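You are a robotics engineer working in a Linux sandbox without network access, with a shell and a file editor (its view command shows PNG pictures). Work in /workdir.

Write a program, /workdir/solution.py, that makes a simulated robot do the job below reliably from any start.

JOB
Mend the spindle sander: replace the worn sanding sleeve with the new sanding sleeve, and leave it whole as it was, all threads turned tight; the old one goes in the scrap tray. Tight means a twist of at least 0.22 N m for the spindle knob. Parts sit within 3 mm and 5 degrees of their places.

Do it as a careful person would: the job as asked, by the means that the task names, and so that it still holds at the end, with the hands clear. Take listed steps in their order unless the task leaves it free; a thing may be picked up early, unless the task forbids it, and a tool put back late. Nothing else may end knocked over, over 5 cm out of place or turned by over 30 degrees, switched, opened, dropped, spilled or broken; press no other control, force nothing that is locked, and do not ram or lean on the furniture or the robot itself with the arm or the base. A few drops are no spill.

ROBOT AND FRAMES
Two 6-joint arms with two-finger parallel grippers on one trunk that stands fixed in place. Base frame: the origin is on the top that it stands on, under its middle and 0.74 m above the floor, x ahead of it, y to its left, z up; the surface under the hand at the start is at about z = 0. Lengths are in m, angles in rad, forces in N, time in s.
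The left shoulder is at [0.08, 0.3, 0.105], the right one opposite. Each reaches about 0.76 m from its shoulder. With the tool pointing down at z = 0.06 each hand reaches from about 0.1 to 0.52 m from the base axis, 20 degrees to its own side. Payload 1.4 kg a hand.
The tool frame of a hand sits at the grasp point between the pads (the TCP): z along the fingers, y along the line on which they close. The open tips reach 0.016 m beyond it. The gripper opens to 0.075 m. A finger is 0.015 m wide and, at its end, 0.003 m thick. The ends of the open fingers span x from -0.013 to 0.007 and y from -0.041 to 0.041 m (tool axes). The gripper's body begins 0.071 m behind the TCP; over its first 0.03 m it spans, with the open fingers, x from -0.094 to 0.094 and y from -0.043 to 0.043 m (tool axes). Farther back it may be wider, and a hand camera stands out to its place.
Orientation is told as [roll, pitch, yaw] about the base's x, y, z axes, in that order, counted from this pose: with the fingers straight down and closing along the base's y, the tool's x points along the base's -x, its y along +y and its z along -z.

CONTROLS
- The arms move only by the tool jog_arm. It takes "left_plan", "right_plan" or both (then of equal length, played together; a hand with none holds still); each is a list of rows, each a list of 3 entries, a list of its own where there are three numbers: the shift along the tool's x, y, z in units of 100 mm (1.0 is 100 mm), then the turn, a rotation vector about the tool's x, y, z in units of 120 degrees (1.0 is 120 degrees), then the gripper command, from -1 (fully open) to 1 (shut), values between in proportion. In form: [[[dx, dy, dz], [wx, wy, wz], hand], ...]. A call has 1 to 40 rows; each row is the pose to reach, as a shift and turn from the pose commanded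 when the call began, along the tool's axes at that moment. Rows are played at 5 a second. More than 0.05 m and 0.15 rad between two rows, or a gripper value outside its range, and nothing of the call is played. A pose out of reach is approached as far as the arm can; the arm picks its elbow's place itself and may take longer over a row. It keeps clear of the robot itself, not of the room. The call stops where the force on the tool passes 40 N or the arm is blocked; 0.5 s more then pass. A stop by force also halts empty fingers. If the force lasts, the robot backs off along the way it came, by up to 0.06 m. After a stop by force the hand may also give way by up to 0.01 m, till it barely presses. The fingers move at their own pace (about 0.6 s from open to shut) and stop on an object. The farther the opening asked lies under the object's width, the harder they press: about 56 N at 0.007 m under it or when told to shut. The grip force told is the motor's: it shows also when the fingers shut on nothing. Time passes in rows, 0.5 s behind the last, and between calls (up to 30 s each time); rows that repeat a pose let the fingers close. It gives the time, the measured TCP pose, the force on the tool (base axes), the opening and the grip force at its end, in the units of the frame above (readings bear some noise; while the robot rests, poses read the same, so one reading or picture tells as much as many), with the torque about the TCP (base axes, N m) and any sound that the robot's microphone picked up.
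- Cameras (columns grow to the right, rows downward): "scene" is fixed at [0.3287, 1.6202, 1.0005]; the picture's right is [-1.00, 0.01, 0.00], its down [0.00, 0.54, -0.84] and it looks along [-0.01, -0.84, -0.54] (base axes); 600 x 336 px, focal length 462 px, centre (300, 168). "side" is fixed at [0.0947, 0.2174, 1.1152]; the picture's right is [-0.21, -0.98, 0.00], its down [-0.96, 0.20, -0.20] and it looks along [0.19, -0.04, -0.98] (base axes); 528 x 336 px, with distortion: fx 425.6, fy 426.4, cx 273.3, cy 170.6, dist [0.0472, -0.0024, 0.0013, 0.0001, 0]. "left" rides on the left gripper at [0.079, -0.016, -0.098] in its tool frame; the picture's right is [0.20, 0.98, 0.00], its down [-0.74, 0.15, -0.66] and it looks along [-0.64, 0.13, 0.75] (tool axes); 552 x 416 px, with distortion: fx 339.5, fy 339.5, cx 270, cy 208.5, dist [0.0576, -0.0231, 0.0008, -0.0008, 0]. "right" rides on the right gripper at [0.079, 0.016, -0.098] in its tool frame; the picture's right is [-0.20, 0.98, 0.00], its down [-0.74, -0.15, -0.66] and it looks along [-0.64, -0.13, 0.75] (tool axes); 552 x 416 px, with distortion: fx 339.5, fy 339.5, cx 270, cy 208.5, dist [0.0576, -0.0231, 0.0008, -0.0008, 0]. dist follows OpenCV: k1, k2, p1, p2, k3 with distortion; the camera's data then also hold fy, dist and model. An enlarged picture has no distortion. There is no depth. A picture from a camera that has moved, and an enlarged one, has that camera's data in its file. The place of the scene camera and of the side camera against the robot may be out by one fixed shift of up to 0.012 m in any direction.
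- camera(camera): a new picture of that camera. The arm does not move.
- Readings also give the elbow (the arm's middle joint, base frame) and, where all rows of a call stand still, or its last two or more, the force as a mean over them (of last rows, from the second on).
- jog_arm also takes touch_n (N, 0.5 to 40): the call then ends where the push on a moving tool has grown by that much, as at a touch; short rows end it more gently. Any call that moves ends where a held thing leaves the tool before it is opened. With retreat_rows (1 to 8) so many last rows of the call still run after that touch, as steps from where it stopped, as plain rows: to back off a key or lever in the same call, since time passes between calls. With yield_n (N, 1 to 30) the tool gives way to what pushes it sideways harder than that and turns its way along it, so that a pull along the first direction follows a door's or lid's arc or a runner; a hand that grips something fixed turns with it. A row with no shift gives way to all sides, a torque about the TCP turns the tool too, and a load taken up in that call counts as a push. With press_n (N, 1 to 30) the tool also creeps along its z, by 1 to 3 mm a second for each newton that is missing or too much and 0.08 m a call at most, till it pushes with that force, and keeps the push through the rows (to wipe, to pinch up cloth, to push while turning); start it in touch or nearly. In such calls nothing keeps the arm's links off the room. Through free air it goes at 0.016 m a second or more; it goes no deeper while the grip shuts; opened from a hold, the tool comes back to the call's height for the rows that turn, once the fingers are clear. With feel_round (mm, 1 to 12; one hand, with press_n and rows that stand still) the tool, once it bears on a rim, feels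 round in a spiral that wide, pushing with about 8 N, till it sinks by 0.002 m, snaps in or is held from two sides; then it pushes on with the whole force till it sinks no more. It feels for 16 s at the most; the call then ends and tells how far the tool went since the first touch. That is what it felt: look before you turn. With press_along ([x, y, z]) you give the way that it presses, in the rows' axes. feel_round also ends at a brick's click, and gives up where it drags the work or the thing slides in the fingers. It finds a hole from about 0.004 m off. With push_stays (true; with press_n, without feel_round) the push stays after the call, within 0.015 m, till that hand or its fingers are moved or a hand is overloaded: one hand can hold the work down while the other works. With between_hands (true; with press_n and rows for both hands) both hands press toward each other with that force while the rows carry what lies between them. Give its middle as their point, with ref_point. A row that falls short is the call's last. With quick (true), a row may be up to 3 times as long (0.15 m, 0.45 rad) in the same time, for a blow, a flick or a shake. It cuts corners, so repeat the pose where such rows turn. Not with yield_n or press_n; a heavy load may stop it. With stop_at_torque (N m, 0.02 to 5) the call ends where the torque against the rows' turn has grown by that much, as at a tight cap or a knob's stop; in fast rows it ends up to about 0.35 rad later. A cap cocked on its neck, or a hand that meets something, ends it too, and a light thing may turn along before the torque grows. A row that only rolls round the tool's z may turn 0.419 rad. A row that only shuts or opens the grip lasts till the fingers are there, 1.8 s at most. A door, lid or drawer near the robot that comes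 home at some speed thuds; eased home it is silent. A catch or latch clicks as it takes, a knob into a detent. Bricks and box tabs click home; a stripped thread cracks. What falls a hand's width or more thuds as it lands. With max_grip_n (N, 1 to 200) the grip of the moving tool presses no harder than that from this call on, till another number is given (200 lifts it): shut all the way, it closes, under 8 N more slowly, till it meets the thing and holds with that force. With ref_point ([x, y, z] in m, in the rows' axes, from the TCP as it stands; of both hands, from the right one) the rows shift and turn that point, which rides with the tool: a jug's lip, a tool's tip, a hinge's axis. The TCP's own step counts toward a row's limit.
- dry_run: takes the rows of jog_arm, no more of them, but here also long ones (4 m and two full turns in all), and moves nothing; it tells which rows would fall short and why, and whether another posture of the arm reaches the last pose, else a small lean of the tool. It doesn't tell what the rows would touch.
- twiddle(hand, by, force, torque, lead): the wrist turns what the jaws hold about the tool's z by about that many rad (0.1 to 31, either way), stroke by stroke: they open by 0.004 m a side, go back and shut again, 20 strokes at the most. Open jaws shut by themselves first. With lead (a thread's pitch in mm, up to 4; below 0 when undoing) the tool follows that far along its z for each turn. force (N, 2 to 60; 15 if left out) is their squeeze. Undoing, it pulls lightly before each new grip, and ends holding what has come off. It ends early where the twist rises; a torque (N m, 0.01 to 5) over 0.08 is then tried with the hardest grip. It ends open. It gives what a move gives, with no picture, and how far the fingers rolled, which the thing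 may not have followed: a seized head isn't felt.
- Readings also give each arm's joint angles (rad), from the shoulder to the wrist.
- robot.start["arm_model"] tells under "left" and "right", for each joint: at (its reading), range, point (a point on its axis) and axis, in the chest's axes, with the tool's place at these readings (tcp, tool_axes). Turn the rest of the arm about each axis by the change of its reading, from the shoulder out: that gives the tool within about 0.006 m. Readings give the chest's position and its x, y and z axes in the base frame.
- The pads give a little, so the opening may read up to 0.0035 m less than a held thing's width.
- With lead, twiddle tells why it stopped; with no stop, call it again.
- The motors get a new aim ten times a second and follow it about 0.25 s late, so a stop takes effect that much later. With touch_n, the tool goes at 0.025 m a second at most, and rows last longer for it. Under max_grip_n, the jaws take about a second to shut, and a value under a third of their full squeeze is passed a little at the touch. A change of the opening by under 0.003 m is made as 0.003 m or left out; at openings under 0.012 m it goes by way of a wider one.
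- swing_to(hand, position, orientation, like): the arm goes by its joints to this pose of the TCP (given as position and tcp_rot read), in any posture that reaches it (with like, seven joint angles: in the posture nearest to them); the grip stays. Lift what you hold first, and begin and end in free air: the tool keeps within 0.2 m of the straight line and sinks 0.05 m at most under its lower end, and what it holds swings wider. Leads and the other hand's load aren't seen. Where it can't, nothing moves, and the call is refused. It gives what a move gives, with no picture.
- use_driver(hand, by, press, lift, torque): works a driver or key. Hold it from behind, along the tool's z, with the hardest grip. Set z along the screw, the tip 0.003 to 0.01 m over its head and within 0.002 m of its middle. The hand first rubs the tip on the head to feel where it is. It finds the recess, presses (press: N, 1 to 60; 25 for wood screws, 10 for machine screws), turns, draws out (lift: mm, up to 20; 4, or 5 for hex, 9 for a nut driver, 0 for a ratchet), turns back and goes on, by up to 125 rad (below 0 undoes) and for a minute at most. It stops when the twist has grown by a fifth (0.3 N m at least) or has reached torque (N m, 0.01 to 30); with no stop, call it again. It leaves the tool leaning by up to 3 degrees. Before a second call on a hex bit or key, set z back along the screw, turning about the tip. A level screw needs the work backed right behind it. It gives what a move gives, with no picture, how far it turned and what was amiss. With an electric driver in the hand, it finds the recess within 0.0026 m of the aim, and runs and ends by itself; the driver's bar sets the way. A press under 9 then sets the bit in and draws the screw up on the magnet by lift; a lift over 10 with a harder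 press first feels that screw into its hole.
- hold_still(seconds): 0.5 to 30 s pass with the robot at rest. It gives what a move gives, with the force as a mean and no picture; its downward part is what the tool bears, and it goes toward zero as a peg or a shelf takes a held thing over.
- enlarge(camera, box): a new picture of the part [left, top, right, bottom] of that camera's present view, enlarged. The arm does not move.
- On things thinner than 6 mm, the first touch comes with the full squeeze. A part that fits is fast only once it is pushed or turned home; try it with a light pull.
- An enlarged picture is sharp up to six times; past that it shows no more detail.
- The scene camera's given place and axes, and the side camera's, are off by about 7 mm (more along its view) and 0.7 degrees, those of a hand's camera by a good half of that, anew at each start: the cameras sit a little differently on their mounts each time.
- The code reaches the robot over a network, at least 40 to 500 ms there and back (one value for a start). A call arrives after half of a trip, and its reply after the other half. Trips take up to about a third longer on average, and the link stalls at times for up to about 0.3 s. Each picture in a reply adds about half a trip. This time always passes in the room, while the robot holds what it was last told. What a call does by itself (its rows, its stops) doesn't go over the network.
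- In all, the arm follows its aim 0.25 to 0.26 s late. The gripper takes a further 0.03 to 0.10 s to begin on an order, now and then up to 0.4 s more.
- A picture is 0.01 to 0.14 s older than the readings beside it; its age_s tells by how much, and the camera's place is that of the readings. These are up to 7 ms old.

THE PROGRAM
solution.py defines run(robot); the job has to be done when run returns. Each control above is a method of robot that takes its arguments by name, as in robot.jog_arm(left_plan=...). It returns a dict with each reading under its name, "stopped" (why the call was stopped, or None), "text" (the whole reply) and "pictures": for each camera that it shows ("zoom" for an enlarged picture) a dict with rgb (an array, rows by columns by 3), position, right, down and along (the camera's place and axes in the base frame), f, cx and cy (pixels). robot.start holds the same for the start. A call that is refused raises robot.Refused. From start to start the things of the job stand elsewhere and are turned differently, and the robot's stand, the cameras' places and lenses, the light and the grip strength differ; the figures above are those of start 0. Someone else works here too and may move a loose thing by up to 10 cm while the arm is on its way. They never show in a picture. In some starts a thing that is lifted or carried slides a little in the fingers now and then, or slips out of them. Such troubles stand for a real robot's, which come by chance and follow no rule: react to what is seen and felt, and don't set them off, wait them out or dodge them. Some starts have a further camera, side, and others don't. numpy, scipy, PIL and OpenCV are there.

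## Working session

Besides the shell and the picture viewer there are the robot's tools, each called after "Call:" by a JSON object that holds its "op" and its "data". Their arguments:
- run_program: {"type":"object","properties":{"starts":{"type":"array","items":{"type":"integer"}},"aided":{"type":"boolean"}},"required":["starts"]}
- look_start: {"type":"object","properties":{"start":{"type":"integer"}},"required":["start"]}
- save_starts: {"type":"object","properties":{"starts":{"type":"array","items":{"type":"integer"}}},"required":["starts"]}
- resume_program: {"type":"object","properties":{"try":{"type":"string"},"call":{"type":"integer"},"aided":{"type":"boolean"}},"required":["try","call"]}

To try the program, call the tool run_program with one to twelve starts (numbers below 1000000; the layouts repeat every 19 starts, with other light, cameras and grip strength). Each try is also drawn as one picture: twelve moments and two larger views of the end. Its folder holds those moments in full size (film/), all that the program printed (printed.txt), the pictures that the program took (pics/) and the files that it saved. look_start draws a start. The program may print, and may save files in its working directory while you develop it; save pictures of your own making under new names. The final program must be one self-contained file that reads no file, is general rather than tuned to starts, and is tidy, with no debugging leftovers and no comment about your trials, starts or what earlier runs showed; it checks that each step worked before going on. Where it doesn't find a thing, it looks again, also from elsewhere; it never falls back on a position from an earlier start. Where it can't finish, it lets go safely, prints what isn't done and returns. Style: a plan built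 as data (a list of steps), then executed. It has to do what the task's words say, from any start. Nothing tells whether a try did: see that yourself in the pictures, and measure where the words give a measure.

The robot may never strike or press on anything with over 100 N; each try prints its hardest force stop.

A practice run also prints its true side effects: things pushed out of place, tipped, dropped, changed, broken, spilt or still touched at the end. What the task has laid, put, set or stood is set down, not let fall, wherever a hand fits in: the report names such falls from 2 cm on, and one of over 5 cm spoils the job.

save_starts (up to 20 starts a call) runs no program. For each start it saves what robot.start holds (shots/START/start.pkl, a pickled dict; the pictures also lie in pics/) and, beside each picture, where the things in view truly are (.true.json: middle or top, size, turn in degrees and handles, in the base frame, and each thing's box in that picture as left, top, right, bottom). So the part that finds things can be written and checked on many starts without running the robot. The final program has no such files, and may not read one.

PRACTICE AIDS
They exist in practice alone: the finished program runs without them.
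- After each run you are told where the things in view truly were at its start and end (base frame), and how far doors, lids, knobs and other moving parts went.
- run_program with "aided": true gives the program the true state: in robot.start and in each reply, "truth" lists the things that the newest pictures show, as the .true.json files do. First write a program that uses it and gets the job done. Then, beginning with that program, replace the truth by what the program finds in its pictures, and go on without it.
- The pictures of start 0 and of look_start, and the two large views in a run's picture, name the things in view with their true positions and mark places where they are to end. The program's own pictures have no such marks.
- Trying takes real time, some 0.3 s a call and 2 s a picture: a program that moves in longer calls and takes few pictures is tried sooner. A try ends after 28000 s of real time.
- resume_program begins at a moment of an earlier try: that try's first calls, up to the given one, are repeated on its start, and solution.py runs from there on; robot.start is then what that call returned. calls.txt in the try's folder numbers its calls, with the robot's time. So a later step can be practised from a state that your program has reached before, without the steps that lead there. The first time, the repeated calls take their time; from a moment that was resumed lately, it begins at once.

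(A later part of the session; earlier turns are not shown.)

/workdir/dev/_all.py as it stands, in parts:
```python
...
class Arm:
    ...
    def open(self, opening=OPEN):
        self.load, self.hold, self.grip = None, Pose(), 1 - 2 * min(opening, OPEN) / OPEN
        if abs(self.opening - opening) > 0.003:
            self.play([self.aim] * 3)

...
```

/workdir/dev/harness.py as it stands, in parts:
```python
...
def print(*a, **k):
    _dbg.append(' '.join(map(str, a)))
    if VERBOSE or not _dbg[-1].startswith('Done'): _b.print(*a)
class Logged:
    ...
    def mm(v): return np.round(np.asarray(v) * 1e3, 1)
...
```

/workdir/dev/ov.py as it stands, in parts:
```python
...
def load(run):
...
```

Call:
{"op": "run_program", "data": {"starts": [0,3,4,5,6,7,11,12,13,15,16,18], "aided": true}}

```text
start 0: the program ran to its end; ended at 871 s after 515 calls; force stops 0; side effects: none; picture: runs/028_start0/film.png
truly, at the start (base frame, m): new sanding sleeve middle [0.196, -0.067, 0.025], turned 96.0 degrees; spindle washer middle [0.27, 0.165, 0.061], turned -90.0 degrees; spindle knob middle [0.27, 0.165, 0.077], turned -90.0 degrees; worn sanding sleeve middle [0.27, 0.165, 0.033], turned -90.0 degrees; scrap tray top [0.371, 0.467, 0.004], turned -59.0 degrees; wide sanding sleeve middle [0.36, -0.175, 0.025], turned -90.0 degrees; scrap tray middle [0.371, 0.467, 0.02], turned -59.0 degrees; spindle sander leaflet middle [0.668, 0.226, 0.133], turned -99.0 degrees; cherry shelf bracket middle [0.694, -0.265, 0.01], turned -104.0 degrees; maple shelf bracket middle [0.698, 0.583, 0.01], turned -82.0 degrees
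truly, at the end (base frame, m): new sanding sleeve middle [0.27, 0.166, 0.033], turned 137.0 degrees; spindle washer middle [0.27, 0.164, 0.06], turned -82.0 degrees; spindle knob middle [0.27, 0.165, 0.076], turned -166.0 degrees; worn sanding sleeve middle [0.368, 0.466, 0.029], turned -25.0 degrees; scrap tray top [0.371, 0.467, 0.004], turned -59.0 degrees; scrap tray middle [0.371, 0.467, 0.02], turned -59.0 degrees; wide sanding sleeve middle [0.36, -0.175, 0.025], turned -90.0 degrees; pull backplate middle [0.309, -0.75, 0.026], turned -90.0 degrees; hardware board middle [0.335, -0.75, 0.014], turned -90.0 degrees
put the washer back: the washer slipped out of the fingers
probe -159.0 -0.25/0 -0.30/0 -0.35/2 -0.40/4 -0.31/6
calls 516 pictures 81 cpu 31

start 3: the program ran to its end; ended at 817 s after 514 calls; force stops 0; side effects: none; picture: runs/028_start3/film.png
truly, at the start (base frame, m): new sanding sleeve middle [0.465, -0.195, 0.025], turned 97.0 degrees; spindle washer middle [0.27, -0.035, 0.061], turned -90.0 degrees; spindle knob middle [0.27, -0.035, 0.077], turned -90.0 degrees; worn sanding sleeve middle [0.27, -0.035, 0.033], turned -90.0 degrees; scrap tray top [0.446, 0.243, 0.004], turned -85.0 degrees; scrap tray middle [0.446, 0.243, 0.02], turned -85.0 degrees; wide sanding sleeve middle [0.36, -0.375, 0.025], turned -90.0 degrees; maple shelf bracket middle [0.698, 0.383, 0.01], turned -82.0 degrees; cherry shelf bracket middle [0.694, -0.465, 0.01], turned -104.0 degrees; spindle sander leaflet middle [0.696, 0.041, 0.133], turned -90.0 degrees
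truly, at the end (base frame, m): new sanding sleeve middle [0.27, -0.035, 0.033], turned 44.0 degrees; spindle washer middle [0.27, -0.034, 0.06], turned -115.0 degrees; spindle knob middle [0.27, -0.035, 0.076], turned 175.0 degrees; worn sanding sleeve middle [0.431, 0.242, 0.029], turned -36.0 degrees; scrap tray top [0.446, 0.243, 0.004], turned -85.0 degrees; wide sanding sleeve middle [0.36, -0.375, 0.025], turned -90.0 degrees; scrap tray middle [0.446, 0.243, 0.02], turned -85.0 degrees
probe -178.0 -0.25/0 -0.41/1 -0.38/2 -0.52/4 -0.48/7
calls 515 pictures 77 cpu 29

start 4: the program ran to its end; ended at 885 s after 495 calls; force stops 0; side effects: none; picture: runs/028_start4/film.png
truly, at the start (base frame, m): new sanding sleeve middle [0.295, -0.033, 0.025], turned -154.0 degrees; spindle washer middle [0.27, 0.165, 0.061], turned -90.0 degrees; spindle knob middle [0.27, 0.165, 0.077], turned -90.0 degrees; worn sanding sleeve middle [0.27, 0.165, 0.033], turned -90.0 degrees; scrap tray top [0.195, 0.511, 0.004], turned -81.0 degrees; wide sanding sleeve middle [0.36, -0.175, 0.025], turned -90.0 degrees; spindle sander leaflet middle [0.617, 0.12, 0.133], turned -69.0 degrees; cherry shelf bracket middle [0.694, -0.265, 0.01], turned -104.0 degrees; scrap tray middle [0.195, 0.511, 0.02], turned -81.0 degrees; maple shelf bracket middle [0.698, 0.583, 0.01], turned -82.0 degrees
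truly, at the end (base frame, m): new sanding sleeve middle [0.27, 0.166, 0.033], turned -157.0 degrees; spindle washer middle [0.27, 0.165, 0.06], turned -75.0 degrees; spindle knob middle [0.27, 0.165, 0.076], turned -151.0 degrees; worn sanding sleeve middle [0.192, 0.512, 0.029], turned 7.0 degrees; scrap tray top [0.195, 0.511, 0.004], turned -81.0 degrees; scrap tray middle [0.195, 0.511, 0.02], turned -81.0 degrees; wide sanding sleeve middle [0.36, -0.175, 0.025], turned -90.0 degrees; pull backplate middle [0.309, -0.75, 0.026], turned -90.0 degrees; hardware board middle [0.335, -0.75, 0.014], turned -90.0 degrees; drawer pull middle [0.425, -0.75, 0.031], turned -90.0 degrees
probe -142.0 -0.23/0 -0.27/3 -0.30/5 -0.14/9
calls 496 pictures 76 cpu 30

start 5: the program ran to its end; ended at 813 s after 494 calls; force stops 0; side effects: none; picture: runs/028_start5/film.png
truly, at the start (base frame, m): new sanding sleeve middle [0.083, -0.132, 0.025], turned -116.0 degrees; spindle washer middle [0.27, -0.035, 0.061], turned -90.0 degrees; spindle knob middle [0.27, -0.035, 0.077], turned -90.0 degrees; worn sanding sleeve middle [0.27, -0.035, 0.033], turned -90.0 degrees; scrap tray top [0.454, 0.224, 0.004], turned -92.0 degrees; wide sanding sleeve middle [0.36, -0.375, 0.025], turned -90.0 degrees; scrap tray middle [0.454, 0.224, 0.02], turned -92.0 degrees; maple shelf bracket middle [0.698, 0.383, 0.01], turned -82.0 degrees; cherry shelf bracket middle [0.694, -0.465, 0.01], turned -104.0 degrees; spindle sander leaflet middle [0.644, -0.033, 0.133], turned -89.0 degrees
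truly, at the end (base frame, m): new sanding sleeve middle [0.271, -0.034, 0.033], turned -163.0 degrees; spindle washer middle [0.27, -0.034, 0.06], turned -102.0 degrees; spindle knob middle [0.27, -0.035, 0.076], turned -169.0 degrees; worn sanding sleeve middle [0.449, 0.201, 0.029], turned -70.0 degrees; scrap tray top [0.454, 0.224, 0.004], turned -92.0 degrees; wide sanding sleeve middle [0.36, -0.375, 0.025], turned -90.0 degrees; scrap tray middle [0.454, 0.224, 0.02], turned -92.0 degrees
probe -162.0 -0.27/1 -0.34/2 -0.41/4 -0.35/7
calls 495 pictures 76 cpu 29

start 6: the program ran to its end; ended at 877 s after 521 calls; force stops 0; side effects: none; picture: runs/028_start6/film.png
truly, at the start (base frame, m): new sanding sleeve middle [0.283, -0.355, 0.025], turned -75.0 degrees; spindle washer middle [0.27, -0.135, 0.061], turned -90.0 degrees; spindle knob middle [0.27, -0.135, 0.077], turned -90.0 degrees; worn sanding sleeve middle [0.27, -0.135, 0.033], turned -90.0 degrees; scrap tray top [0.214, 0.207, 0.004], turned -77.0 degrees; wide sanding sleeve middle [0.36, -0.475, 0.025], turned -90.0 degrees; scrap tray middle [0.214, 0.207, 0.02], turned -77.0 degrees; spindle sander leaflet middle [0.687, -0.256, 0.133], turned -89.0 degrees; maple shelf bracket middle [0.698, 0.283, 0.01], turned -82.0 degrees; cherry shelf bracket middle [0.694, -0.565, 0.01], turned -104.0 degrees
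truly, at the end (base frame, m): sanding drum middle [0.27, -0.135, 0.033], turned -90.0 degrees; new sanding sleeve middle [0.27, -0.135, 0.033], turned 0.0 degrees; spindle washer middle [0.27, -0.134, 0.06], turned -110.0 degrees; spindle knob middle [0.27, -0.135, 0.076], turned -12.0 degrees; worn sanding sleeve middle [0.213, 0.209, 0.029], turned -179.0 degrees; scrap tray top [0.214, 0.207, 0.004], turned -77.0 degrees; wide sanding sleeve middle [0.36, -0.475, 0.025], turned -90.0 degrees; scrap tray middle [0.214, 0.207, 0.02], turned -77.0 degrees
put the washer back: the washer slipped out of the fingers
probe -5.0 -0.28/1 -0.37/2 -0.43/3 -0.32/7
calls 522 pictures 81 cpu 31

start 7: the program ran to its end; ended at 772 s after 491 calls; force stops 0; side effects: none; picture: runs/028_start7/film.png
truly, at the start (base frame, m): new sanding sleeve middle [0.25, -0.136, 0.025], turned -152.0 degrees; spindle washer middle [0.27, 0.165, 0.061], turned -90.0 degrees; spindle knob middle [0.27, 0.165, 0.077], turned -90.0 degrees; worn sanding sleeve middle [0.27, 0.165, 0.033], turned -90.0 degrees; scrap tray top [0.39, 0.397, 0.004], turned -115.0 degrees; scrap tray middle [0.39, 0.397, 0.02], turned -115.0 degrees; wide sanding sleeve middle [0.36, -0.175, 0.025], turned -90.0 degrees; spindle sander leaflet middle [0.664, 0.174, 0.133], turned -97.0 degrees; cherry shelf bracket middle [0.694, -0.265, 0.01], turned -104.0 degrees; maple shelf bracket middle [0.698, 0.583, 0.01], turned -82.0 degrees
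truly, at the end (base frame, m): new sanding sleeve middle [0.271, 0.165, 0.033], turned -136.0 degrees; spindle washer middle [0.27, 0.164, 0.06], turned -102.0 degrees; spindle knob middle [0.27, 0.165, 0.076], turned 171.0 degrees; worn sanding sleeve middle [0.385, 0.395, 0.029], turned -39.0 degrees; scrap tray top [0.39, 0.397, 0.004], turned -115.0 degrees; scrap tray middle [0.39, 0.397, 0.02], turned -115.0 degrees; wide sanding sleeve middle [0.36, -0.175, 0.025], turned -90.0 degrees; pull backplate middle [0.309, -0.75, 0.026], turned -90.0 degrees; hardware board middle [0.335, -0.75, 0.014], turned -90.0 degrees
probe 180.0 -0.33/1 -0.46/1 -0.52/2 -0.61/4 -0.30/8
calls 492 pictures 77 cpu 30

start 11: the program ran to its end; ended at 791 s after 501 calls; force stops 0; side effects: none; picture: runs/028_start11/film.png
truly, at the start (base frame, m): new sanding sleeve middle [0.178, -0.059, 0.025], turned 95.0 degrees; spindle washer middle [0.27, 0.165, 0.061], turned -90.0 degrees; spindle knob middle [0.27, 0.165, 0.077], turned -90.0 degrees; worn sanding sleeve middle [0.27, 0.165, 0.033], turned -90.0 degrees; scrap tray top [0.421, 0.449, 0.004], turned -82.0 degrees; wide sanding sleeve middle [0.36, -0.175, 0.025], turned -90.0 degrees; scrap tray middle [0.421, 0.449, 0.02], turned -82.0 degrees; spindle sander leaflet middle [0.638, 0.266, 0.133], turned -91.0 degrees; cherry shelf bracket middle [0.694, -0.265, 0.01], turned -104.0 degrees; maple shelf bracket middle [0.698, 0.583, 0.01], turned -82.0 degrees
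truly, at the end (base frame, m): new sanding sleeve middle [0.27, 0.165, 0.033], turned 139.0 degrees; spindle washer middle [0.27, 0.164, 0.06], turned -108.0 degrees; spindle knob middle [0.27, 0.165, 0.076], turned -163.0 degrees; worn sanding sleeve middle [0.418, 0.45, 0.029], turned -44.0 degrees; scrap tray top [0.421, 0.449, 0.004], turned -82.0 degrees; scrap tray middle [0.421, 0.449, 0.02], turned -82.0 degrees; wide sanding sleeve middle [0.36, -0.175, 0.025], turned -90.0 degrees; pull backplate middle [0.309, -0.75, 0.026], turned -90.0 degrees; spindle sander leaflet middle [0.638, 0.266, 0.133], turned -91.0 degrees; hardware board middle [0.335, -0.75, 0.014], turned -90.0 degrees; drawer pull middle [0.425, -0.75, 0.031], turned -90.0 degrees
put the knob back: the knob is not where it should be
probe -155.0 -0.16/1 -0.22/3 -0.28/5 -0.25/8
calls 502 pictures 79 cpu 34

start 12: the program ran to its end; ended at 806 s after 506 calls; force stops 0; side effects: none; picture: runs/028_start12/film.png
truly, at the start (base frame, m): new sanding sleeve middle [0.43, -0.135, 0.025], turned -46.0 degrees; spindle washer middle [0.286, -0.187, 0.061], turned -45.0 degrees; spindle knob middle [0.286, -0.187, 0.077], turned -45.0 degrees; worn sanding sleeve middle [0.286, -0.187, 0.033], turned -45.0 degrees; scrap tray top [0.245, 0.064, 0.004], turned -77.0 degrees; maple shelf bracket middle [0.294, 0.41, 0.01], turned -37.0 degrees; wide sanding sleeve middle [0.59, -0.364, 0.025], turned -45.0 degrees; scrap tray middle [0.245, 0.064, 0.02], turned -77.0 degrees; spindle sander leaflet middle [0.548, 0.155, 0.133], turned -50.0 degrees
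truly, at the end (base frame, m): new sanding sleeve middle [0.286, -0.188, 0.033], turned -76.0 degrees; spindle washer middle [0.287, -0.187, 0.06], turned -32.0 degrees; spindle knob middle [0.286, -0.187, 0.076], turned -13.0 degrees; worn sanding sleeve middle [0.243, 0.063, 0.029], turned -40.0 degrees; scrap tray top [0.245, 0.064, 0.004], turned -77.0 degrees; maple shelf bracket middle [0.294, 0.41, 0.01], turned -37.0 degrees; scrap tray middle [0.245, 0.064, 0.02], turned -77.0 degrees; spindle sander leaflet middle [0.548, 0.155, 0.133], turned -50.0 degrees; wide sanding sleeve middle [0.59, -0.364, 0.025], turned -45.0 degrees
probe -6.0 -0.31/0 -0.27/1 -0.34/3 -0.37/5 -0.41/7
calls 507 pictures 79 cpu 30

start 13: the program ran to its end; ended at 805 s after 509 calls; force stops 0; side effects: none; picture: runs/028_start13/film.png
truly, at the start (base frame, m): new sanding sleeve middle [0.437, -0.152, 0.025], turned -47.0 degrees; spindle washer middle [0.27, -0.035, 0.061], turned -90.0 degrees; spindle knob middle [0.27, -0.035, 0.077], turned -90.0 degrees; worn sanding sleeve middle [0.27, -0.035, 0.033], turned -90.0 degrees; scrap tray top [0.262, 0.253, 0.004], turned -120.0 degrees; wide sanding sleeve middle [0.36, -0.375, 0.025], turned -90.0 degrees; scrap tray middle [0.262, 0.253, 0.02], turned -120.0 degrees; maple shelf bracket middle [0.698, 0.383, 0.01], turned -82.0 degrees; cherry shelf bracket middle [0.694, -0.465, 0.01], turned -104.0 degrees; spindle sander leaflet middle [0.677, 0.072, 0.133], turned -89.0 degrees
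truly, at the end (base frame, m): new sanding sleeve middle [0.269, -0.036, 0.033], turned -35.0 degrees; spindle washer middle [0.269, -0.035, 0.061], turned -86.0 degrees; spindle knob middle [0.27, -0.035, 0.076], turned 132.0 degrees; worn sanding sleeve middle [0.262, 0.253, 0.029], turned -37.0 degrees; scrap tray top [0.262, 0.253, 0.004], turned -120.0 degrees; wide sanding sleeve middle [0.36, -0.375, 0.025], turned -90.0 degrees; scrap tray middle [0.262, 0.253, 0.02], turned -120.0 degrees
probe 141.0 -0.23/1 -0.32/1 -0.44/3 -0.39/5 -0.20/9
calls 510 pictures 77 cpu 30

start 15: the program ran to its end; ended at 505 s after 317 calls; force stops 0; side effects: none; picture: runs/028_start15/film.png
truly, at the start (base frame, m): new sanding sleeve middle [0.19, -0.228, 0.025], turned 14.0 degrees; spindle washer middle [0.27, -0.035, 0.061], turned -90.0 degrees; spindle knob middle [0.27, -0.035, 0.077], turned -90.0 degrees; worn sanding sleeve middle [0.27, -0.035, 0.033], turned -90.0 degrees; scrap tray top [0.441, 0.251, 0.004], turned -114.0 degrees; scrap tray middle [0.441, 0.251, 0.02], turned -114.0 degrees; wide sanding sleeve middle [0.36, -0.375, 0.025], turned -90.0 degrees; spindle sander leaflet middle [0.596, -0.134, 0.133], turned -72.0 degrees; maple shelf bracket middle [0.698, 0.383, 0.01], turned -82.0 degrees; cherry shelf bracket middle [0.694, -0.465, 0.01], turned -104.0 degrees
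truly, at the end (base frame, m): sanding drum middle [0.27, -0.035, 0.033], turned -90.0 degrees; new sanding sleeve middle [0.19, -0.228, 0.025], turned 14.0 degrees; spindle washer middle [0.29, -0.082, 0.016], turned -94.0 degrees; spindle knob middle [0.238, -0.135, 0.028], turned -164.0 degrees; worn sanding sleeve middle [0.439, 0.252, 0.029], turned -38.0 degrees; scrap tray top [0.441, 0.251, 0.004], turned -114.0 degrees; wide sanding sleeve middle [0.36, -0.375, 0.025], turned -90.0 degrees; scrap tray middle [0.441, 0.251, 0.02], turned -114.0 degrees; spindle sander leaflet middle [0.596, -0.134, 0.133], turned -72.0 degrees
lay the washer aside: the washer slipped out of the fingers
put the new sleeve on the drum: the fingers did not get down to the new sleeve
put the new sleeve on the drum: the fingers did not get down to the new sleeve
put the new sleeve on the drum: the fingers did not get down to the new sleeve
put the new sleeve on the drum: the fingers did not get down to the new sleeve
put the new sleeve on the drum: the fingers did not get down to the new sleeve
Not done: put the new sleeve on the drum; put the washer back; put the knob back; tighten the knob; take the hands away
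calls 318 pictures 57 cpu 30

start 16: the program ran to its end; ended at 780 s after 493 calls; force stops 0; side effects: none; picture: runs/028_start16/film.png
truly, at the start (base frame, m): new sanding sleeve middle [0.429, -0.136, 0.025], turned -107.0 degrees; spindle washer middle [0.27, -0.035, 0.061], turned -90.0 degrees; spindle knob middle [0.27, -0.035, 0.077], turned -90.0 degrees; worn sanding sleeve middle [0.27, -0.035, 0.033], turned -90.0 degrees; scrap tray top [0.294, 0.287, 0.004], turned -56.0 degrees; wide sanding sleeve middle [0.36, -0.375, 0.025], turned -90.0 degrees; scrap tray middle [0.294, 0.287, 0.02], turned -56.0 degrees; maple shelf bracket middle [0.698, 0.383, 0.01], turned -82.0 degrees; cherry shelf bracket middle [0.694, -0.465, 0.01], turned -104.0 degrees; spindle sander leaflet middle [0.646, 0.012, 0.133], turned -85.0 degrees
truly, at the end (base frame, m): new sanding sleeve middle [0.27, -0.036, 0.033], turned -95.0 degrees; spindle washer middle [0.27, -0.035, 0.06], turned -107.0 degrees; spindle knob middle [0.27, -0.035, 0.076], turned -163.0 degrees; worn sanding sleeve middle [0.293, 0.288, 0.029], turned -21.0 degrees; scrap tray top [0.294, 0.287, 0.004], turned -56.0 degrees; scrap tray middle [0.294, 0.287, 0.02], turned -56.0 degrees; wide sanding sleeve middle [0.36, -0.375, 0.025], turned -90.0 degrees
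probe -154.0 -0.25/0 -0.29/3 -0.38/4 -0.41/5 -0.39/9
calls 494 pictures 77 cpu 30

start 18: the program ran to its end; ended at 915 s after 508 calls; force stops 0; side effects: none; picture: runs/028_start18/film.png
truly, at the start (base frame, m): new sanding sleeve middle [0.13, -0.16, 0.025], turned 128.0 degrees; spindle washer middle [0.27, -0.035, 0.061], turned -90.0 degrees; spindle knob middle [0.27, -0.035, 0.077], turned -90.0 degrees; worn sanding sleeve middle [0.27, -0.035, 0.033], turned -90.0 degrees; scrap tray top [0.307, 0.244, 0.004], turned -88.0 degrees; wide sanding sleeve middle [0.36, -0.375, 0.025], turned -90.0 degrees; scrap tray middle [0.307, 0.244, 0.02], turned -88.0 degrees; spindle sander leaflet middle [0.607, -0.083, 0.133], turned -79.0 degrees; maple shelf bracket middle [0.698, 0.383, 0.01], turned -82.0 degrees; cherry shelf bracket middle [0.694, -0.465, 0.01], turned -104.0 degrees
truly, at the end (base frame, m): new sanding sleeve middle [0.271, -0.036, 0.033], turned 118.0 degrees; spindle washer middle [0.27, -0.036, 0.06], turned -94.0 degrees; spindle knob middle [0.27, -0.035, 0.076], turned 175.0 degrees; worn sanding sleeve middle [0.307, 0.246, 0.029], turned -52.0 degrees; scrap tray top [0.307, 0.244, 0.004], turned -88.0 degrees; wide sanding sleeve middle [0.36, -0.375, 0.025], turned -90.0 degrees; scrap tray middle [0.307, 0.244, 0.02], turned -88.0 degrees
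probe -176.0 -0.31/1 -0.37/1 -0.28/4 -0.43/5 -0.40/9
calls 509 pictures 77 cpu 29
```

```bash
cd /workdir; sed -n '/Done: put the worn/,$p' runs/028_start15/debug.txt | head -30; grep -B14 -A16 "not where it should" runs/028_start11/debug.txt; cat dev/rd.py; python3 - <<'EOF'
import pickle
L=pickle.load(open('/workdir/runs/028_start15/log.pkl','rb'))
for i in range(236,256):
    n,k,r=L[i]
    if n=='jog_arm': print(i,list(k)[0],len(list(k.values())[0]),r['right_position'],r['right_tcp_rot'],r['right_wrist_force'],r['right_joint angles'],r['stopped'], [l for l in r['text'].split('\n') if 'short' in l or 'reach' in l])
    else: print(i,n, r['text'][:150] if n=='dry_run' else '')
EOF
```

```text
Done: put the worn sleeve in the scrap tray
   [237] plan new sleeve right grip [ 0.  0. 34.] tilt 0 from [ 190.  -234.5   -0.4] roll -0.10 to [271.2 -41.7   8. ] roll -0.09
   [241] sight right n 83 [-0.1  0.2 -0.4] [0.09 0.14 0.2 ]
   [241] search new sleeve share 0.97 n 133 at [ 190.  -234.3   -0.3] tilt 0.1 err [-0.2 -0.1  0. ] yaw 14.0 truetilt 0 z [0.0, 0.051]
   [247] lower left 21.0 lag [ 0.3 -0.  10.3] miss [ -0.1   0.1 -21. ]
put the new sleeve on the drum: the fingers did not get down to the new sleeve
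   [253] sight right n 209 [-0.1  0.  -0.4] [-0.03 -0.06 -0.25]
   [253] search new sleeve share 0.98 n 132 at [ 190.1 -234.5   -0.3] tilt 0.2 err [-0.1 -0.3 -0. ] yaw 14.0 truetilt 0 z [0.0, 0.051]
   [256] sight right n 142 [ 0.1 -0.1  0.2] [-0.    0.07  0.3 ]
   [256] search new sleeve share 0.97 n 133 at [ 190.1 -234.5   -0.6] tilt 0.2 err [-0.1 -0.3 -0.3] yaw 14.0 truetilt 0 z [0.0, 0.051]
   [259] plan new sleeve right grip [ 0.  0. 34.] tilt 0 from [ 190.1 -234.5   -0.6] roll -0.24 to [271.2 -41.7   8. ] roll -0.09
   [263] sight right n 98 [ 0.6 -0.4  0.3] [ 0.09  0.05 -0.21]
   [263] search new sleeve share 1.00 n 134 at [ 190.1 -234.4   -0.3] tilt 0.1 err [-0.1 -0.1 -0. ] yaw 14.0 truetilt 0 z [0.0, 0.051]
   [265] lower left 52.5 lag [ 0.8 -0.3  9.9] miss [ -0.8   0.3 -52.5]
put the new sleeve on the drum: the fingers did not get down to the new sleeve
   [270] sight right n 217 [-0.6  0.6 -0.5] [-0.09 -0.03 -0.05]
   [270] search new sleeve share 0.97 n 133 at [ 190.1 -234.5   -0.2] tilt 0.2 err [-0.1 -0.3  0.1] yaw 14.0 truetilt 0 z [0.0, 0.051]
   [273] sight right n 143 [ 0.4 -0.2  0.2] [-0.04 -0.07  0.38]
   [273] search new sleeve share 0.96 n 132 at [ 190.  -234.5   -0.3] tilt 0.2 err [-0.2 -0.3 -0. ] yaw 14.0 truetilt 0 z [0.0, 0.051]
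   [275] plan new sleeve right grip [ 0.  0. 34.] tilt 0 from [ 190.1 -234.5   -0.4] roll -0.06 to [271.2 -41.7   8. ] roll -0.09
   [279] sight right n 101 [-0.1 -0.2  0.1] [ 0.07  0.1  -0.03]
   [279] search new sleeve share 0.99 n 135 at [ 190.2 -234.5   -0.3] tilt 0.1 err [ 0.  -0.3  0. ] yaw 14.0 truetilt 0 z [0.0, 0.051]
   [281] lower left 53.2 lag [ 0.3  0.6 10.5] miss [ -0.3  -0.6 -53.2]
put the new sleeve on the drum: the fingers did not get down to the new sleeve
   [286] sight right n 209 [-0.7  0.3  0.2] [-0.02 -0.12  0.16]
   [286] search new sleeve share 0.98 n 135 at [ 190.  -234.6   -0.2] tilt 0.2 err [-0.2 -0.4  0.1] yaw 14.0 truetilt 0 z [0.0, 0.051]
   [289] sight right n 142 [ 0.4 -0.3 -0.1] [-0.07 -0.08 -0.09]
   [289] search new sleeve share 0.97 n 132 at [ 190.1 -234.6   -0.3] tilt 0.2 err [-0.1 -0.4 -0. ] yaw 14.0 truetilt 0 z [0.0, 0.051]
   [292] plan new sleeve right grip [ 0.  0. 34.] tilt 0 from [ 190.1 -234.6   -0.3] roll -0.23 to [271.2 -41.7   8. ] roll -0.09
   [296] sight right n 98 [ 0.5 -0.1 -0.5] [ 0.12  0.21 -0.14]
   [296] search washer share 1.00 n 80 at [305.7 260.9  13.3] tilt 0.1 err [-0.8 -0.6 -0.6] yaw -82.0 truetilt 0 z [0.014, 0.018]
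   [298] closed left on washer 0.0448
   [303] settled [ 0.7 -0.5  0.5]
   [304] sight left n 142 [ 0.2  0.8 -0.2] [0.16 0.03 0.11]
   [304] hold [ 0.8  0.1 16.3] washer share 0.93 n 64 at [271.9 162.2  75.9] tilt 0.2 err [-0.2  0.2  0. ] yaw -105.0 truetilt 0 z [0.076, 0.081]
   [307] settled [-0.2 -0.5 -0.1]
   [312] lower left 0.5 lag [0.1 0.6 1.4] miss [ 0.1 -0.4 -0.5]
   [314] lower left 3.7 lag [ 0.2 -0.4  9.1] miss [-0.   0.5 -3.7]
   [318] sight left n 158 [-0.2 -0.9 -0.2] [ 0.09 -0.04 -0.15]
   [318] spindle washer share 0.86 n 65 at [270.9 161.   59.1] tilt 0.0 err [-0.2  0.   0.2] yaw -106.0 truetilt 0 z [0.059, 0.063]
Done: put the washer back
   [320] plan knob left grip [ 0.  0. 22.] tilt 0 from [241.5 262.1  14.9] roll -0.04 to [272.1 161.   70. ] roll 1.64
   [324] sight left n 157 [-0.4 -0.1  0.5] [-0.24  0.04  0.01]
   [324] search knob share 0.36 n 24 at [249.8 248.6  12.9] tilt 0.1 err [ 7.7 17.2 -1.9] yaw -149.0 truetilt 0 z [0.014, 0.042]
put the knob back: the knob is not where it should be
   [329] sight left n 209 [-0.2  0.1 -0.2] [0.19 0.02 0.1 ]
   [329] spindle knob share 0.00 n 18 at [272.2 159.8  75.6] tilt 0.0 err [ 30.1 -71.7  60.9] yaw -149.0 truetilt 0 z [0.014, 0.042]
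   [329] search knob share 0.75 n 44 at [241.4 232.7  14.7] tilt 0.1 err [-0.7  1.3 -0. ] yaw -149.0 truetilt 0 z [0.014, 0.042]
   [332] sight left n 214 [-0.3  0.4  0. ] [-0.16  0.13  0.05]
   [332] search knob share 0.81 n 47 at [240.8 232.   14.3] tilt 0.2 err [-1.3  0.6 -0.5] yaw -149.0 truetilt 0 z [0.014, 0.042]
   [334] plan knob left grip [ 0.  0. 22.] tilt 0 from [240.5 231.8  14.5] roll 0.11 to [272.1 161.   70. ] roll 1.64
   [338] sight left n 180 [ 0.6  0.1 -0.1] [ 0.05 -0.12 -0.16]
   [338] search knob share 0.68 n 42 at [240.9 231.8  14.2] tilt 0.1 err [-1.1  0.3 -0.6] yaw -149.0 truetilt 0 z [0.014, 0.042]
   [344] lower left 6.0 lag [-0.2  0.8  7.4] miss [ 0.5 -0.3 -6. ]
   [345] sight left n 133 [0.5 0.2 0.2] [-0.   -0.01  0.12]
   [345] search knob share 0.75 n 25 at [239.9 231.2  15.2] tilt 0.3 err [-2.2 -0.3  0.4] yaw -149.0 truetilt 0 z [0.014, 0.042]
   [347] closed left on knob 0.0311
   [352] settled [ 0.2 -0.3 -0.2]
   [353] sight left n 156 [0.3 0.8 0.1] [-0.23 -0.16  0.06]
   [353] hold [-0.8 -0.3 23.8] knob share 0.53 n 19 at [273.2 162.7  75.2] tilt 1.7 err [ 0.4 -0.1 -1.6] yaw -79.0 truetilt 1 z [0.076, 0.105]
   [358] settled [ 0.3 -0.1 -0.1]
import pickle,sys,numpy as np
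L=pickle.load(open(f'/workdir/runs/{sys.argv[1]}/log.pkl','rb')); a=sys.argv[2]
for i in eval(sys.argv[3]):
    n,k,r=L[i]
    if f'{a}_position' not in r: print(i,n); continue
    rows=k.get(f'{a}_plan',[])
    last=np.round(np.array(rows[-1][0])*100,1) if rows else ''
    print(i,n,len(rows),last,{x:y for x,y in k.items() if 'plan' not in x},'t',r['time'],'pos',r[f'{a}_position'],'F',r[f'{a}_wrist_force'],'T',r[f'{a}_torque'],'w',r[f'{a}_gripper_width'],r[f'{a}_gripper_force'],r['stopped'] or '')
236 dry_run every row is in reach
237 dry_run every row is in reach
238 right_plan 7 [0.1904, -0.2317, 0.1208] [0.002, 0.033, 0.386] [1.8, -0.8, 1.0] [0.456, -0.281, 0.0, 2.089, 1.367, 1.566, 0.07] None []
239 right_plan 3 [0.1902, -0.2315, 0.1212] [-0.002, 0.03, 0.38] [-0.9, -0.4, -0.6] [0.461, -0.284, 0.0, 2.089, 1.368, 1.569, 0.079] None []
240 right_plan 1 [0.1903, -0.2315, 0.1064] [-0.002, 0.03, 0.38] [0.3, 1.8, 0.7] [0.459, -0.283, 0.0, 2.147, 1.307, 1.569, 0.079] None []
241 camera 
242 right_plan 1 [0.1901, -0.2312, 0.1064] [0.0, 0.028, 0.494] [0.5, 0.1, 0.2] [0.487, -0.284, 0.0, 2.147, 1.307, 1.571, -0.007] None []
243 right_plan 2 [0.1906, -0.2314, 0.079] [0.0, 0.024, 0.492] [-1.6, -0.1, 0.1] [0.485, -0.274, 0.0, 2.248, 1.192, 1.571, -0.007] None []
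244 right_plan 3 [0.1902, -0.2308, 0.0707] [0.002, 0.026, 0.497] [0.1, -0.7, 1.1] [0.49, -0.267, 0.0, 2.276, 1.157, 1.571, -0.007] None []
245 right_plan 3 [0.1913, -0.2306, 0.0624] [0.002, 0.026, 0.496] [0.5, 0.4, 0.9] [0.489, -0.255, 0.0, 2.302, 1.122, 1.571, -0.007] None []
246 right_plan 3 [0.1906, -0.2312, 0.0557] [0.002, 0.026, 0.496] [-1.3, -0.7, 0.0] [0.489, -0.251, 0.0, 2.327, 1.093, 1.571, -0.007] None []
247 right_plan 3 [0.1906, -0.2312, 0.0558] [0.002, 0.026, 0.496] [-1.2, 0.5, 0.5] [0.489, -0.251, 0.0, 2.327, 1.093, 1.571, -0.009] None ["right hand out of reach, approached as far as the arm can: row 2 (row 2: the arm would meet the robot's body; short by 0.005 m and 0.0 rad)"]
248 left_plan 3 [0.1905, -0.2312, 0.0557] [0.002, 0.026, 0.496] [-0.7, -0.5, 0.3] [0.489, -0.251, 0.0, 2.327, 1.093, 1.571, -0.009] None []
249 right_plan 7 [0.1904, -0.2311, 0.129] [0.002, 0.03, 0.497] [-0.6, -1.1, -1.7] [0.489, -0.281, 0.0, 2.056, 1.396, 1.571, -0.01] None []
250 right_plan 3 [0.1912, -0.2309, 0.1292] [0.002, 0.028, 0.499] [-0.2, -0.7, -0.8] [0.487, -0.279, 0.0, 2.053, 1.396, 1.569, -0.012] None []
251 dry_run every row is in reach
252 right_plan 6 [0.1897, -0.2331, 0.1548] [0.016, 0.028, 1.171] [-0.7, -1.9, -2.8] [0.632, -0.307, 0.0, 1.97, 1.51, 1.571, -0.538] None []
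253 camera 
254 dry_run every row is in reach
255 right_plan 6 [0.1875, -0.2325, 0.155] [-0.003, 0.037, 0.487] [0.8, 0.6, -0.6] [0.49, -0.279, 0.0, 1.951, 1.506, 1.574, 0.003] None []
```

```bash
cd /workdir/dev; cat > st.py <<'EOF'
import sys,re,glob,numpy as np,collections
R=collections.defaultdict(list); misc=collections.defaultdict(list)
for f in sorted(glob.glob(f'/workdir/runs/{sys.argv[1]}/debug.txt')):
    s=f.split('/')[-2]; best={}
    for l in open(f):
        m=re.match(r'\s+\[(\d+)\] (search|spindle|hold)(?: \[[^]]*\])? ([a-z ]+) share ([\d.]+) n (\d+) at \[([^]]*)\] tilt ([\d.]+) (?:err \[([^]]*)\])?',l)
        if m:
            n,tag,th,sh,c,at,tilt,err=m.groups(); k=(n,th); e=np.linalg.norm(np.array(err.split(),float)) if err else np.nan
            if k not in best or float(sh)>best[k][0]: best[k]=(float(sh),tag,e)
        m=re.match(r'\s+\[(\d+)\] sight \w+ n (\d+)',l)
        if m: misc['sight n'].append((int(m[2]),s,m[1]))
    for (n,th),(sh,tag,e) in best.items(): R[th,tag].append((sh,e,s[4:].replace('start',''),n))
for k in sorted(R):
    v=sorted(R[k]); print(k,len(v),'median',v[len(v)//2][0],' '.join(f'{a:.2f}/{e:.0f}mm({s}:{n})' for a,e,s,n in v[:5]))
    bad=[x for x in v if x[1]>6 and x[0]>0.45]
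    if bad: print('      far:',' '.join(f'{a:.2f}/{e:.0f}mm({s}:{n})' for a,e,s,n in bad[-6:]))
EOF
python3 st.py '028*'; cd ..; for f in runs/028*/debug.txt; do echo $f $(grep -E "lower left" $f | awk '{print $4}' | tr '\n' ' '); done
```

```text
('knob', 'hold') 23 median 0.7 0.53/1mm(7:340) 0.53/2mm(11:353) 0.55/1mm(4:347) 0.62/1mm(3:346) 0.62/1mm(13:353)
('knob', 'search') 37 median 0.81 0.36/19mm(11:324) 0.68/1mm(11:338) 0.69/1mm(11:167) 0.71/1mm(4:330) 0.72/1mm(0:170)
('knob', 'spindle') 322 median 0.84 0.69/1mm(12:477) 0.70/1mm(13:407) 0.70/1mm(13:400) 0.70/1mm(3:379) 0.71/1mm(5:427)
('new sleeve', 'hold') 11 median 0.74 0.68/1mm(18:267) 0.70/1mm(0:266) 0.71/1mm(6:271) 0.73/1mm(12:272) 0.73/1mm(11:262)
('new sleeve', 'search') 71 median 0.97 0.84/2mm(11:254) 0.85/3mm(7:257) 0.85/4mm(0:259) 0.85/6mm(6:43) 0.89/1mm(4:43)
      far: 0.97/10mm(13:40) 0.97/14mm(18:40) 0.98/10mm(16:43) 0.98/29mm(6:40) 0.98/29mm(4:40) 0.99/23mm(16:40)
('new sleeve', 'spindle') 11 median 0.94 0.80/0mm(7:284) 0.89/0mm(11:282) 0.91/0mm(0:284) 0.92/1mm(4:286) 0.94/0mm(3:287)
('sander', 'search') 61 median 0.9 0.39/nanmm(12:8) 0.59/nanmm(4:5) 0.85/nanmm(12:14) 0.85/nanmm(12:25) 0.86/nanmm(6:13)
('scrap tray', 'search') 60 median 0.85 0.52/6mm(12:232) 0.53/13mm(16:222) 0.57/5mm(18:224) 0.57/15mm(4:34) 0.61/9mm(11:34)
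      far: 0.98/10mm(4:241) 0.98/11mm(3:31) 0.98/27mm(5:31) 0.99/7mm(6:248) 0.99/23mm(13:31) 1.00/26mm(4:31)
('washer', 'hold') 22 median 0.87 0.62/1mm(18:310) 0.75/0mm(6:340) 0.82/1mm(11:186) 0.82/1mm(12:197) 0.83/0mm(5:185)
('washer', 'search') 43 median 0.98 0.83/2mm(6:317) 0.89/1mm(0:307) 0.92/0mm(3:204) 0.95/1mm(12:301) 0.96/0mm(0:204)
('washer', 'spindle') 35 median 0.78 0.68/1mm(11:180) 0.69/0mm(15:180) 0.69/1mm(4:176) 0.70/0mm(16:173) 0.71/0mm(0:344)
('worn sleeve', 'hold') 12 median 0.74 0.70/4mm(12:235) 0.70/6mm(5:225) 0.73/2mm(7:225) 0.73/2mm(13:227) 0.73/3mm(0:228)
      far: 0.70/6mm(5:225)
('worn sleeve', 'search') 12 median 0.97 0.95/2mm(6:247) 0.95/6mm(12:248) 0.96/7mm(5:240) 0.96/8mm(4:240) 0.97/1mm(7:239)
      far: 0.96/7mm(5:240) 0.96/8mm(4:240)
('worn sleeve', 'spindle') 24 median 0.92 0.83/0mm(5:216) 0.85/0mm(13:218) 0.85/1mm(3:221) 0.86/0mm(7:207) 0.87/0mm(4:207)
runs/028_start0/debug.txt -1.0 0.6 11.8 0.4 0.5 14.3 -0.2 -0.1 10.4 -0.2 -0.2 4.5 2.5 2.6 0.8 4.1 -0.5 0.8 -1.4 -0.5
runs/028_start11/debug.txt -0.7 -0.9 11.4 0.6 -1.2 13.5 -0.6 0.9 10.2 0.7 0.1 4.5 2.7 0.5 3.7 6.0 0.2 -0.7 -0.8
runs/028_start12/debug.txt -0.3 -1.1 11.6 -1.2 -0.4 15.9 0.6 -0.2 16.0 0.4 0.3 3.8 2.4 0.6 4.7 0.2 0.3 -0.5 -0.3
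runs/028_start13/debug.txt 0.6 0.6 11.7 -1.1 -0.0 16.7 -1.2 -0.0 10.9 0.2 0.8 4.0 2.4 -1.2 4.4 -0.6 2.6 -1.1 -1.0
runs/028_start15/debug.txt 0.3 0.4 11.5 -0.3 0.7 0.3 9.8 21.0 52.5 53.2 52.5 52.7
runs/028_start16/debug.txt 0.7 0.4 11.8 -0.9 -0.1 13.2 -0.8 -0.5 11.5 0.0 0.4 4.4 2.6 -0.9 3.9 0.4 0.7 0.6 -0.5
runs/028_start18/debug.txt -1.2 -1.0 11.5 -0.0 -1.0 14.1 -1.6 0.5 9.5 0.6 0.3 4.2 2.1 0.4 3.8 0.8 -0.1 0.2 -0.3
runs/028_start3/debug.txt -0.1 -0.1 11.9 -0.3 0.3 14.4 -0.0 -1.0 10.0 -1.3 0.2 4.3 3.0 -0.4 4.5 0.1 2.4 -1.5 -0.3
runs/028_start4/debug.txt -0.7 -0.2 11.6 -1.1 0.0 15.8 -0.7 -0.9 12.2 -0.3 0.8 4.4 2.8 -0.8 4.2 0.2 0.0 -1.1 -0.0
runs/028_start5/debug.txt 0.7 0.1 11.7 0.4 -0.2 13.7 0.4 0.6 8.2 -0.4 0.7 4.2 2.8 0.2 4.9 -0.6 0.3 -1.8 -0.1
runs/028_start6/debug.txt 0.1 -0.6 11.6 -0.3 -0.1 13.6 0.1 0.8 12.6 0.6 -0.0 4.6 2.5 2.2 0.3 4.1 0.4 2.0 0.2 0.3
runs/028_start7/debug.txt -0.0 -0.4 11.7 -1.1 0.0 15.3 -0.0 -0.4 11.0 0.0 -0.0 5.3 2.6 0.7 4.6 0.1 0.3 -0.4 -0.7
```

```bash
cd /workdir; for f in runs/028*/debug.txt; do echo ${f:14:2} $(grep -E "hold \[" $f | sed -E 's/.*hold \[([^]]*)\] ([a-z]+).*tilt ([0-9.]+) err.*/\2:\1 t\3;/' | tr -s ' ' | tr '\n' ' ') $(grep -c slipped $f); done; for s in 0 6 15; do grep -B4 -A3 slipped runs/028_start$s/debug.txt | cut -c1-170; done; python3 dev/rd.py 028_start11 left "range(338,348)"
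```

```text
0/ knob:-0.6 -0.2 22.2 t0.8; washer:-0.5 0. 12.3 t0.3; worn:-0.7 0.1 33.5 t0.1; new:-0.9 0.2 31.2 t0.9; washer: 1.5 0. 16. t0.2; knob:-2.1 -0.3 23.6 t7.2; 1
11 knob:-0.2 -0. 23.2 t0.2; washer:-0.5 0. 13.6 t0.2; worn:-0.1 0.1 32.2 t0.4; new: 0.4 0.1 32.7 t0.3; washer: 0.8 0.1 16.3 t0.2; knob:-0.8 -0.3 23.8 t1.7; 0
12 knob: 0.8 -0.2 21. t0.6; washer: 0.5 -0.1 11.7 t0.4; worn: 0.4 -0.1 32.9 t3.3; new:-1. -0.1 38.8 t0.3; washer: 0.3 -0. 15.5 t0.6; knob:-1.1 0.2 22. t0.6; 0
13 knob: 2.2 -0.1 21.5 t1.0; washer:-1.1 -0.1 9.6 t0.2; worn:-1.9 0.2 29.5 t0.4; new:-0.3 -0.1 33.4 t0.6; washer: 1.3 -0.1 15.7 t0.1; knob:-0.1 0.4 21.8 t0.2; 0
15 knob: 1.2 0.1 23.5 t0.2; worn:-0.8 0.1 33.5 t0.2; 1
16 knob: 0.7 0.2 21.7 t0.2; washer:-0.7 0.2 13.2 t0.4; worn:-0.1 0.2 31.6 t0.5; new: 0.2 -0.2 32.9 t0.6; washer: 0.6 0.1 15.6 t0.6; knob:-2.1 0.3 23.3 t7.7; 0
18 knob: 0.9 0. 21.4 t0.3; washer:-0.8 -0. 12.7 t0.3; worn:-1.1 0. 30.1 t0.4; new: 0.1 -0.2 34.1 t0.0; washer: 0.9 0. 15.4 t0.9; knob:-0.8 0.2 22.1 t0.4; 0
3/ knob: 1. -0.1 22.1 t0.2; washer:-0.7 0. 13. t0.1; worn:-0.7 0.1 32.4 t0.6; new:-0.4 -0.1 30.3 t0.5; washer: 0.6 0. 16.1 t0.1; knob:-0.5 0.2 22.5 t0.6; 0
4/ knob:-0.2 -0.1 22. t1.2; washer:-0.8 -0. 11.4 t0.3; worn:-0.7 0. 32.8 t0.3; new: 0.4 -0.4 31.8 t1.1; washer: 0.7 -0. 16. t0.7; knob:-0.3 -0.2 21.4 t0.9; 0
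5/ knob: 1.7 -0.2 21.5 t0.6; washer: 0.2 -0. 13.2 t0.2; worn:-1.4 -0.1 32.7 t3.3; new:-1. -0.2 32.1 t0.4; washer: 2.2 0.1 15.7 t0.7; knob: 0.6 0.2 22.5 t0.4; 0
6/ knob: 0.2 0. 21.1 t0.2; washer:-0.5 -0.1 12.7 t0.5; worn: 1.4 0.3 36.3 t0.2; new:-0.4 0. 33.1 t0.4; washer: 1. 0. 15.5 t0.6; knob:-0.3 0.4 22.5 t0.1; 1
7/ knob: 1. -0. 23.2 t0.4; washer:-0.5 0.1 11.4 t0.2; worn:-0.3 0.2 34.3 t0.2; new:10.9 -0.2 27.2 t0.1; washer: 0.9 0. 15.6 t0.2; knob:-0.1 0. 22.1 t0.2; 0
   [297] lower left 2.5 lag [1.4 0.3 6.2] miss [-0.5  0.2 -2.5]
   [298] search washer share 0.99 n 84 at [308.6 261.1  12.7] tilt 0.2 err [-0.8 -0.4 -1.2] yaw -64.0 truetilt 0 z [0.014, 0.018]
   [300] closed left on washer 0.0459
      STOP 302 stopped in row 6 (left hand): the held thing left the tool; the commanded pose is now the measured one
put the washer back: the washer slipped out of the fingers
   [307] sight left n 132 [-0.3  0.7 -0.2] [-0.06 -0.12 -0.07]
   [307] spindle washer share 0.00 n 19 at [268.4 164.5  58.1] tilt 0.0 err [-38.9 -95.2  44.2] yaw -65.0 truetilt 0 z [0.014, 0.018]
   [307] search washer share 0.89 n 73 at [307.9 260.   13.1] tilt 0.2 err [ 0.6  0.3 -0.8] yaw -65.0 truetilt 0 z [0.014, 0.018]
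   [306] lower left 2.5 lag [2.4 0.8 6.5] miss [-0.8 -0.  -2.5]
   [307] search washer share 0.99 n 83 at [ 309.3 -233.1   12.2] tilt 0.3 err [-1.1 -1.  -1.7] yaw -127.0 truetilt 0 z [0.014, 0.018]
   [309] closed right on washer 0.0447
      STOP 311 stopped in row 4 (right hand): the held thing left the tool; the commanded pose is now the measured one
put the washer back: the washer slipped out of the fingers
   [317] sight right n 105 [ 0.5 -0.7 -0.6] [ 0.13 -0.14  0.15]
   [317] spindle washer share 0.00 n 26 at [ 272.2 -134.2   59.8] tilt 0.0 err [-35.4 101.1  45.9] yaw -130.0 truetilt 0 z [0.014, 0.018]
   [317] search washer share 0.83 n 71 at [ 308.7 -235.8   12.6] tilt 0.2 err [ 1.2 -0.5 -1.3] yaw -130.0 truetilt 0 z [0.014, 0.018]
   [180] sight right n 155 [-0.  -1.1  0.4] [-0.07 -0.14  0.02]
   [180] spindle washer share 0.69 n 55 at [270.8 -42.   58.7] tilt 0.0 err [-0.3 -0.2 -0.2] yaw -90.0 truetilt 0 z [0.059, 0.063]
   [182] closed right on washer 0.0456
      STOP 185 stopped in row 5 (right hand): the held thing left the tool; the commanded pose is now the measured one
lay the washer aside: the washer slipped out of the fingers
   [190] sight right n 195 [-0.7  1.7  0.5] [0.15 0.01 0.44]
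   [190] spindle washer share 0.43 n 25 at [272.3 -42.2  58.7] tilt 0.0 err [-18.6  46.7  44.8] yaw -94.0 truetilt 0 z [0.014, 0.018]
   [190] search washer share 0.98 n 85 at [291.2 -88.6  13.8] tilt 0.2 err [ 0.2  0.2 -0.1] yaw -94.0 truetilt 0 z [0.014, 0.018]
338 camera
339 jog_arm 1 [ 0.3 -0.4 -2.2] {} t 495.4 pos [0.2369, 0.234, 0.1088] F [2.0, -0.5, 0.9] T [-0.02, 0.05, -0.06] w 0.0607 0.0 
340 jog_arm 3 [ 0.8 -0.1 42. ] {} t 496.6 pos [0.238, 0.2342, 0.0679] F [-0.2, -0.5, 1.6] T [0.01, 0.05, -0.03] w 0.0607 0.1 
341 jog_arm 3 [ 0.3 -0.1  8. ] {} t 497.9 pos [0.2375, 0.2347, 0.0611] F [-2.2, 0.1, 0.6] T [0.02, 0.03, 0.0] w 0.0607 0.0 
342 jog_arm 3 [-0.  -0.3  8. ] {} t 499.1 pos [0.238, 0.2343, 0.0533] F [0.0, -0.2, 0.0] T [0.0, 0.02, -0.04] w 0.0607 0.1 
343 jog_arm 3 [ 0.3 -0.1  8. ] {} t 500.3 pos [0.2378, 0.2343, 0.045] F [0.5, 0.0, -0.2] T [0.01, -0.02, 0.01] w 0.0607 0.0 
344 jog_arm 3 [ 0.2 -0.1  8. ] {} t 501.5 pos [0.2372, 0.2345, 0.0421] F [0.1, 1.1, 5.8] T [-0.19, -0.09, 0.07] w 0.0607 0.0 
345 camera
346 jog_arm 1 [ 0.7 -1.5 -0. ] {} t 503.2 pos [0.2357, 0.2342, 0.041] F [0.4, 0.9, 4.8] T [-0.23, -0.12, 0.02] w 0.0607 0.1 
347 jog_arm 3 [0. 0. 0.] {'max_grip_n': 30} t 505.4 pos [0.2364, 0.2333, 0.0366] F [0.4, 0.1, 0.0] T [0.02, 0.03, 0.03] w 0.0311 27.3 
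```

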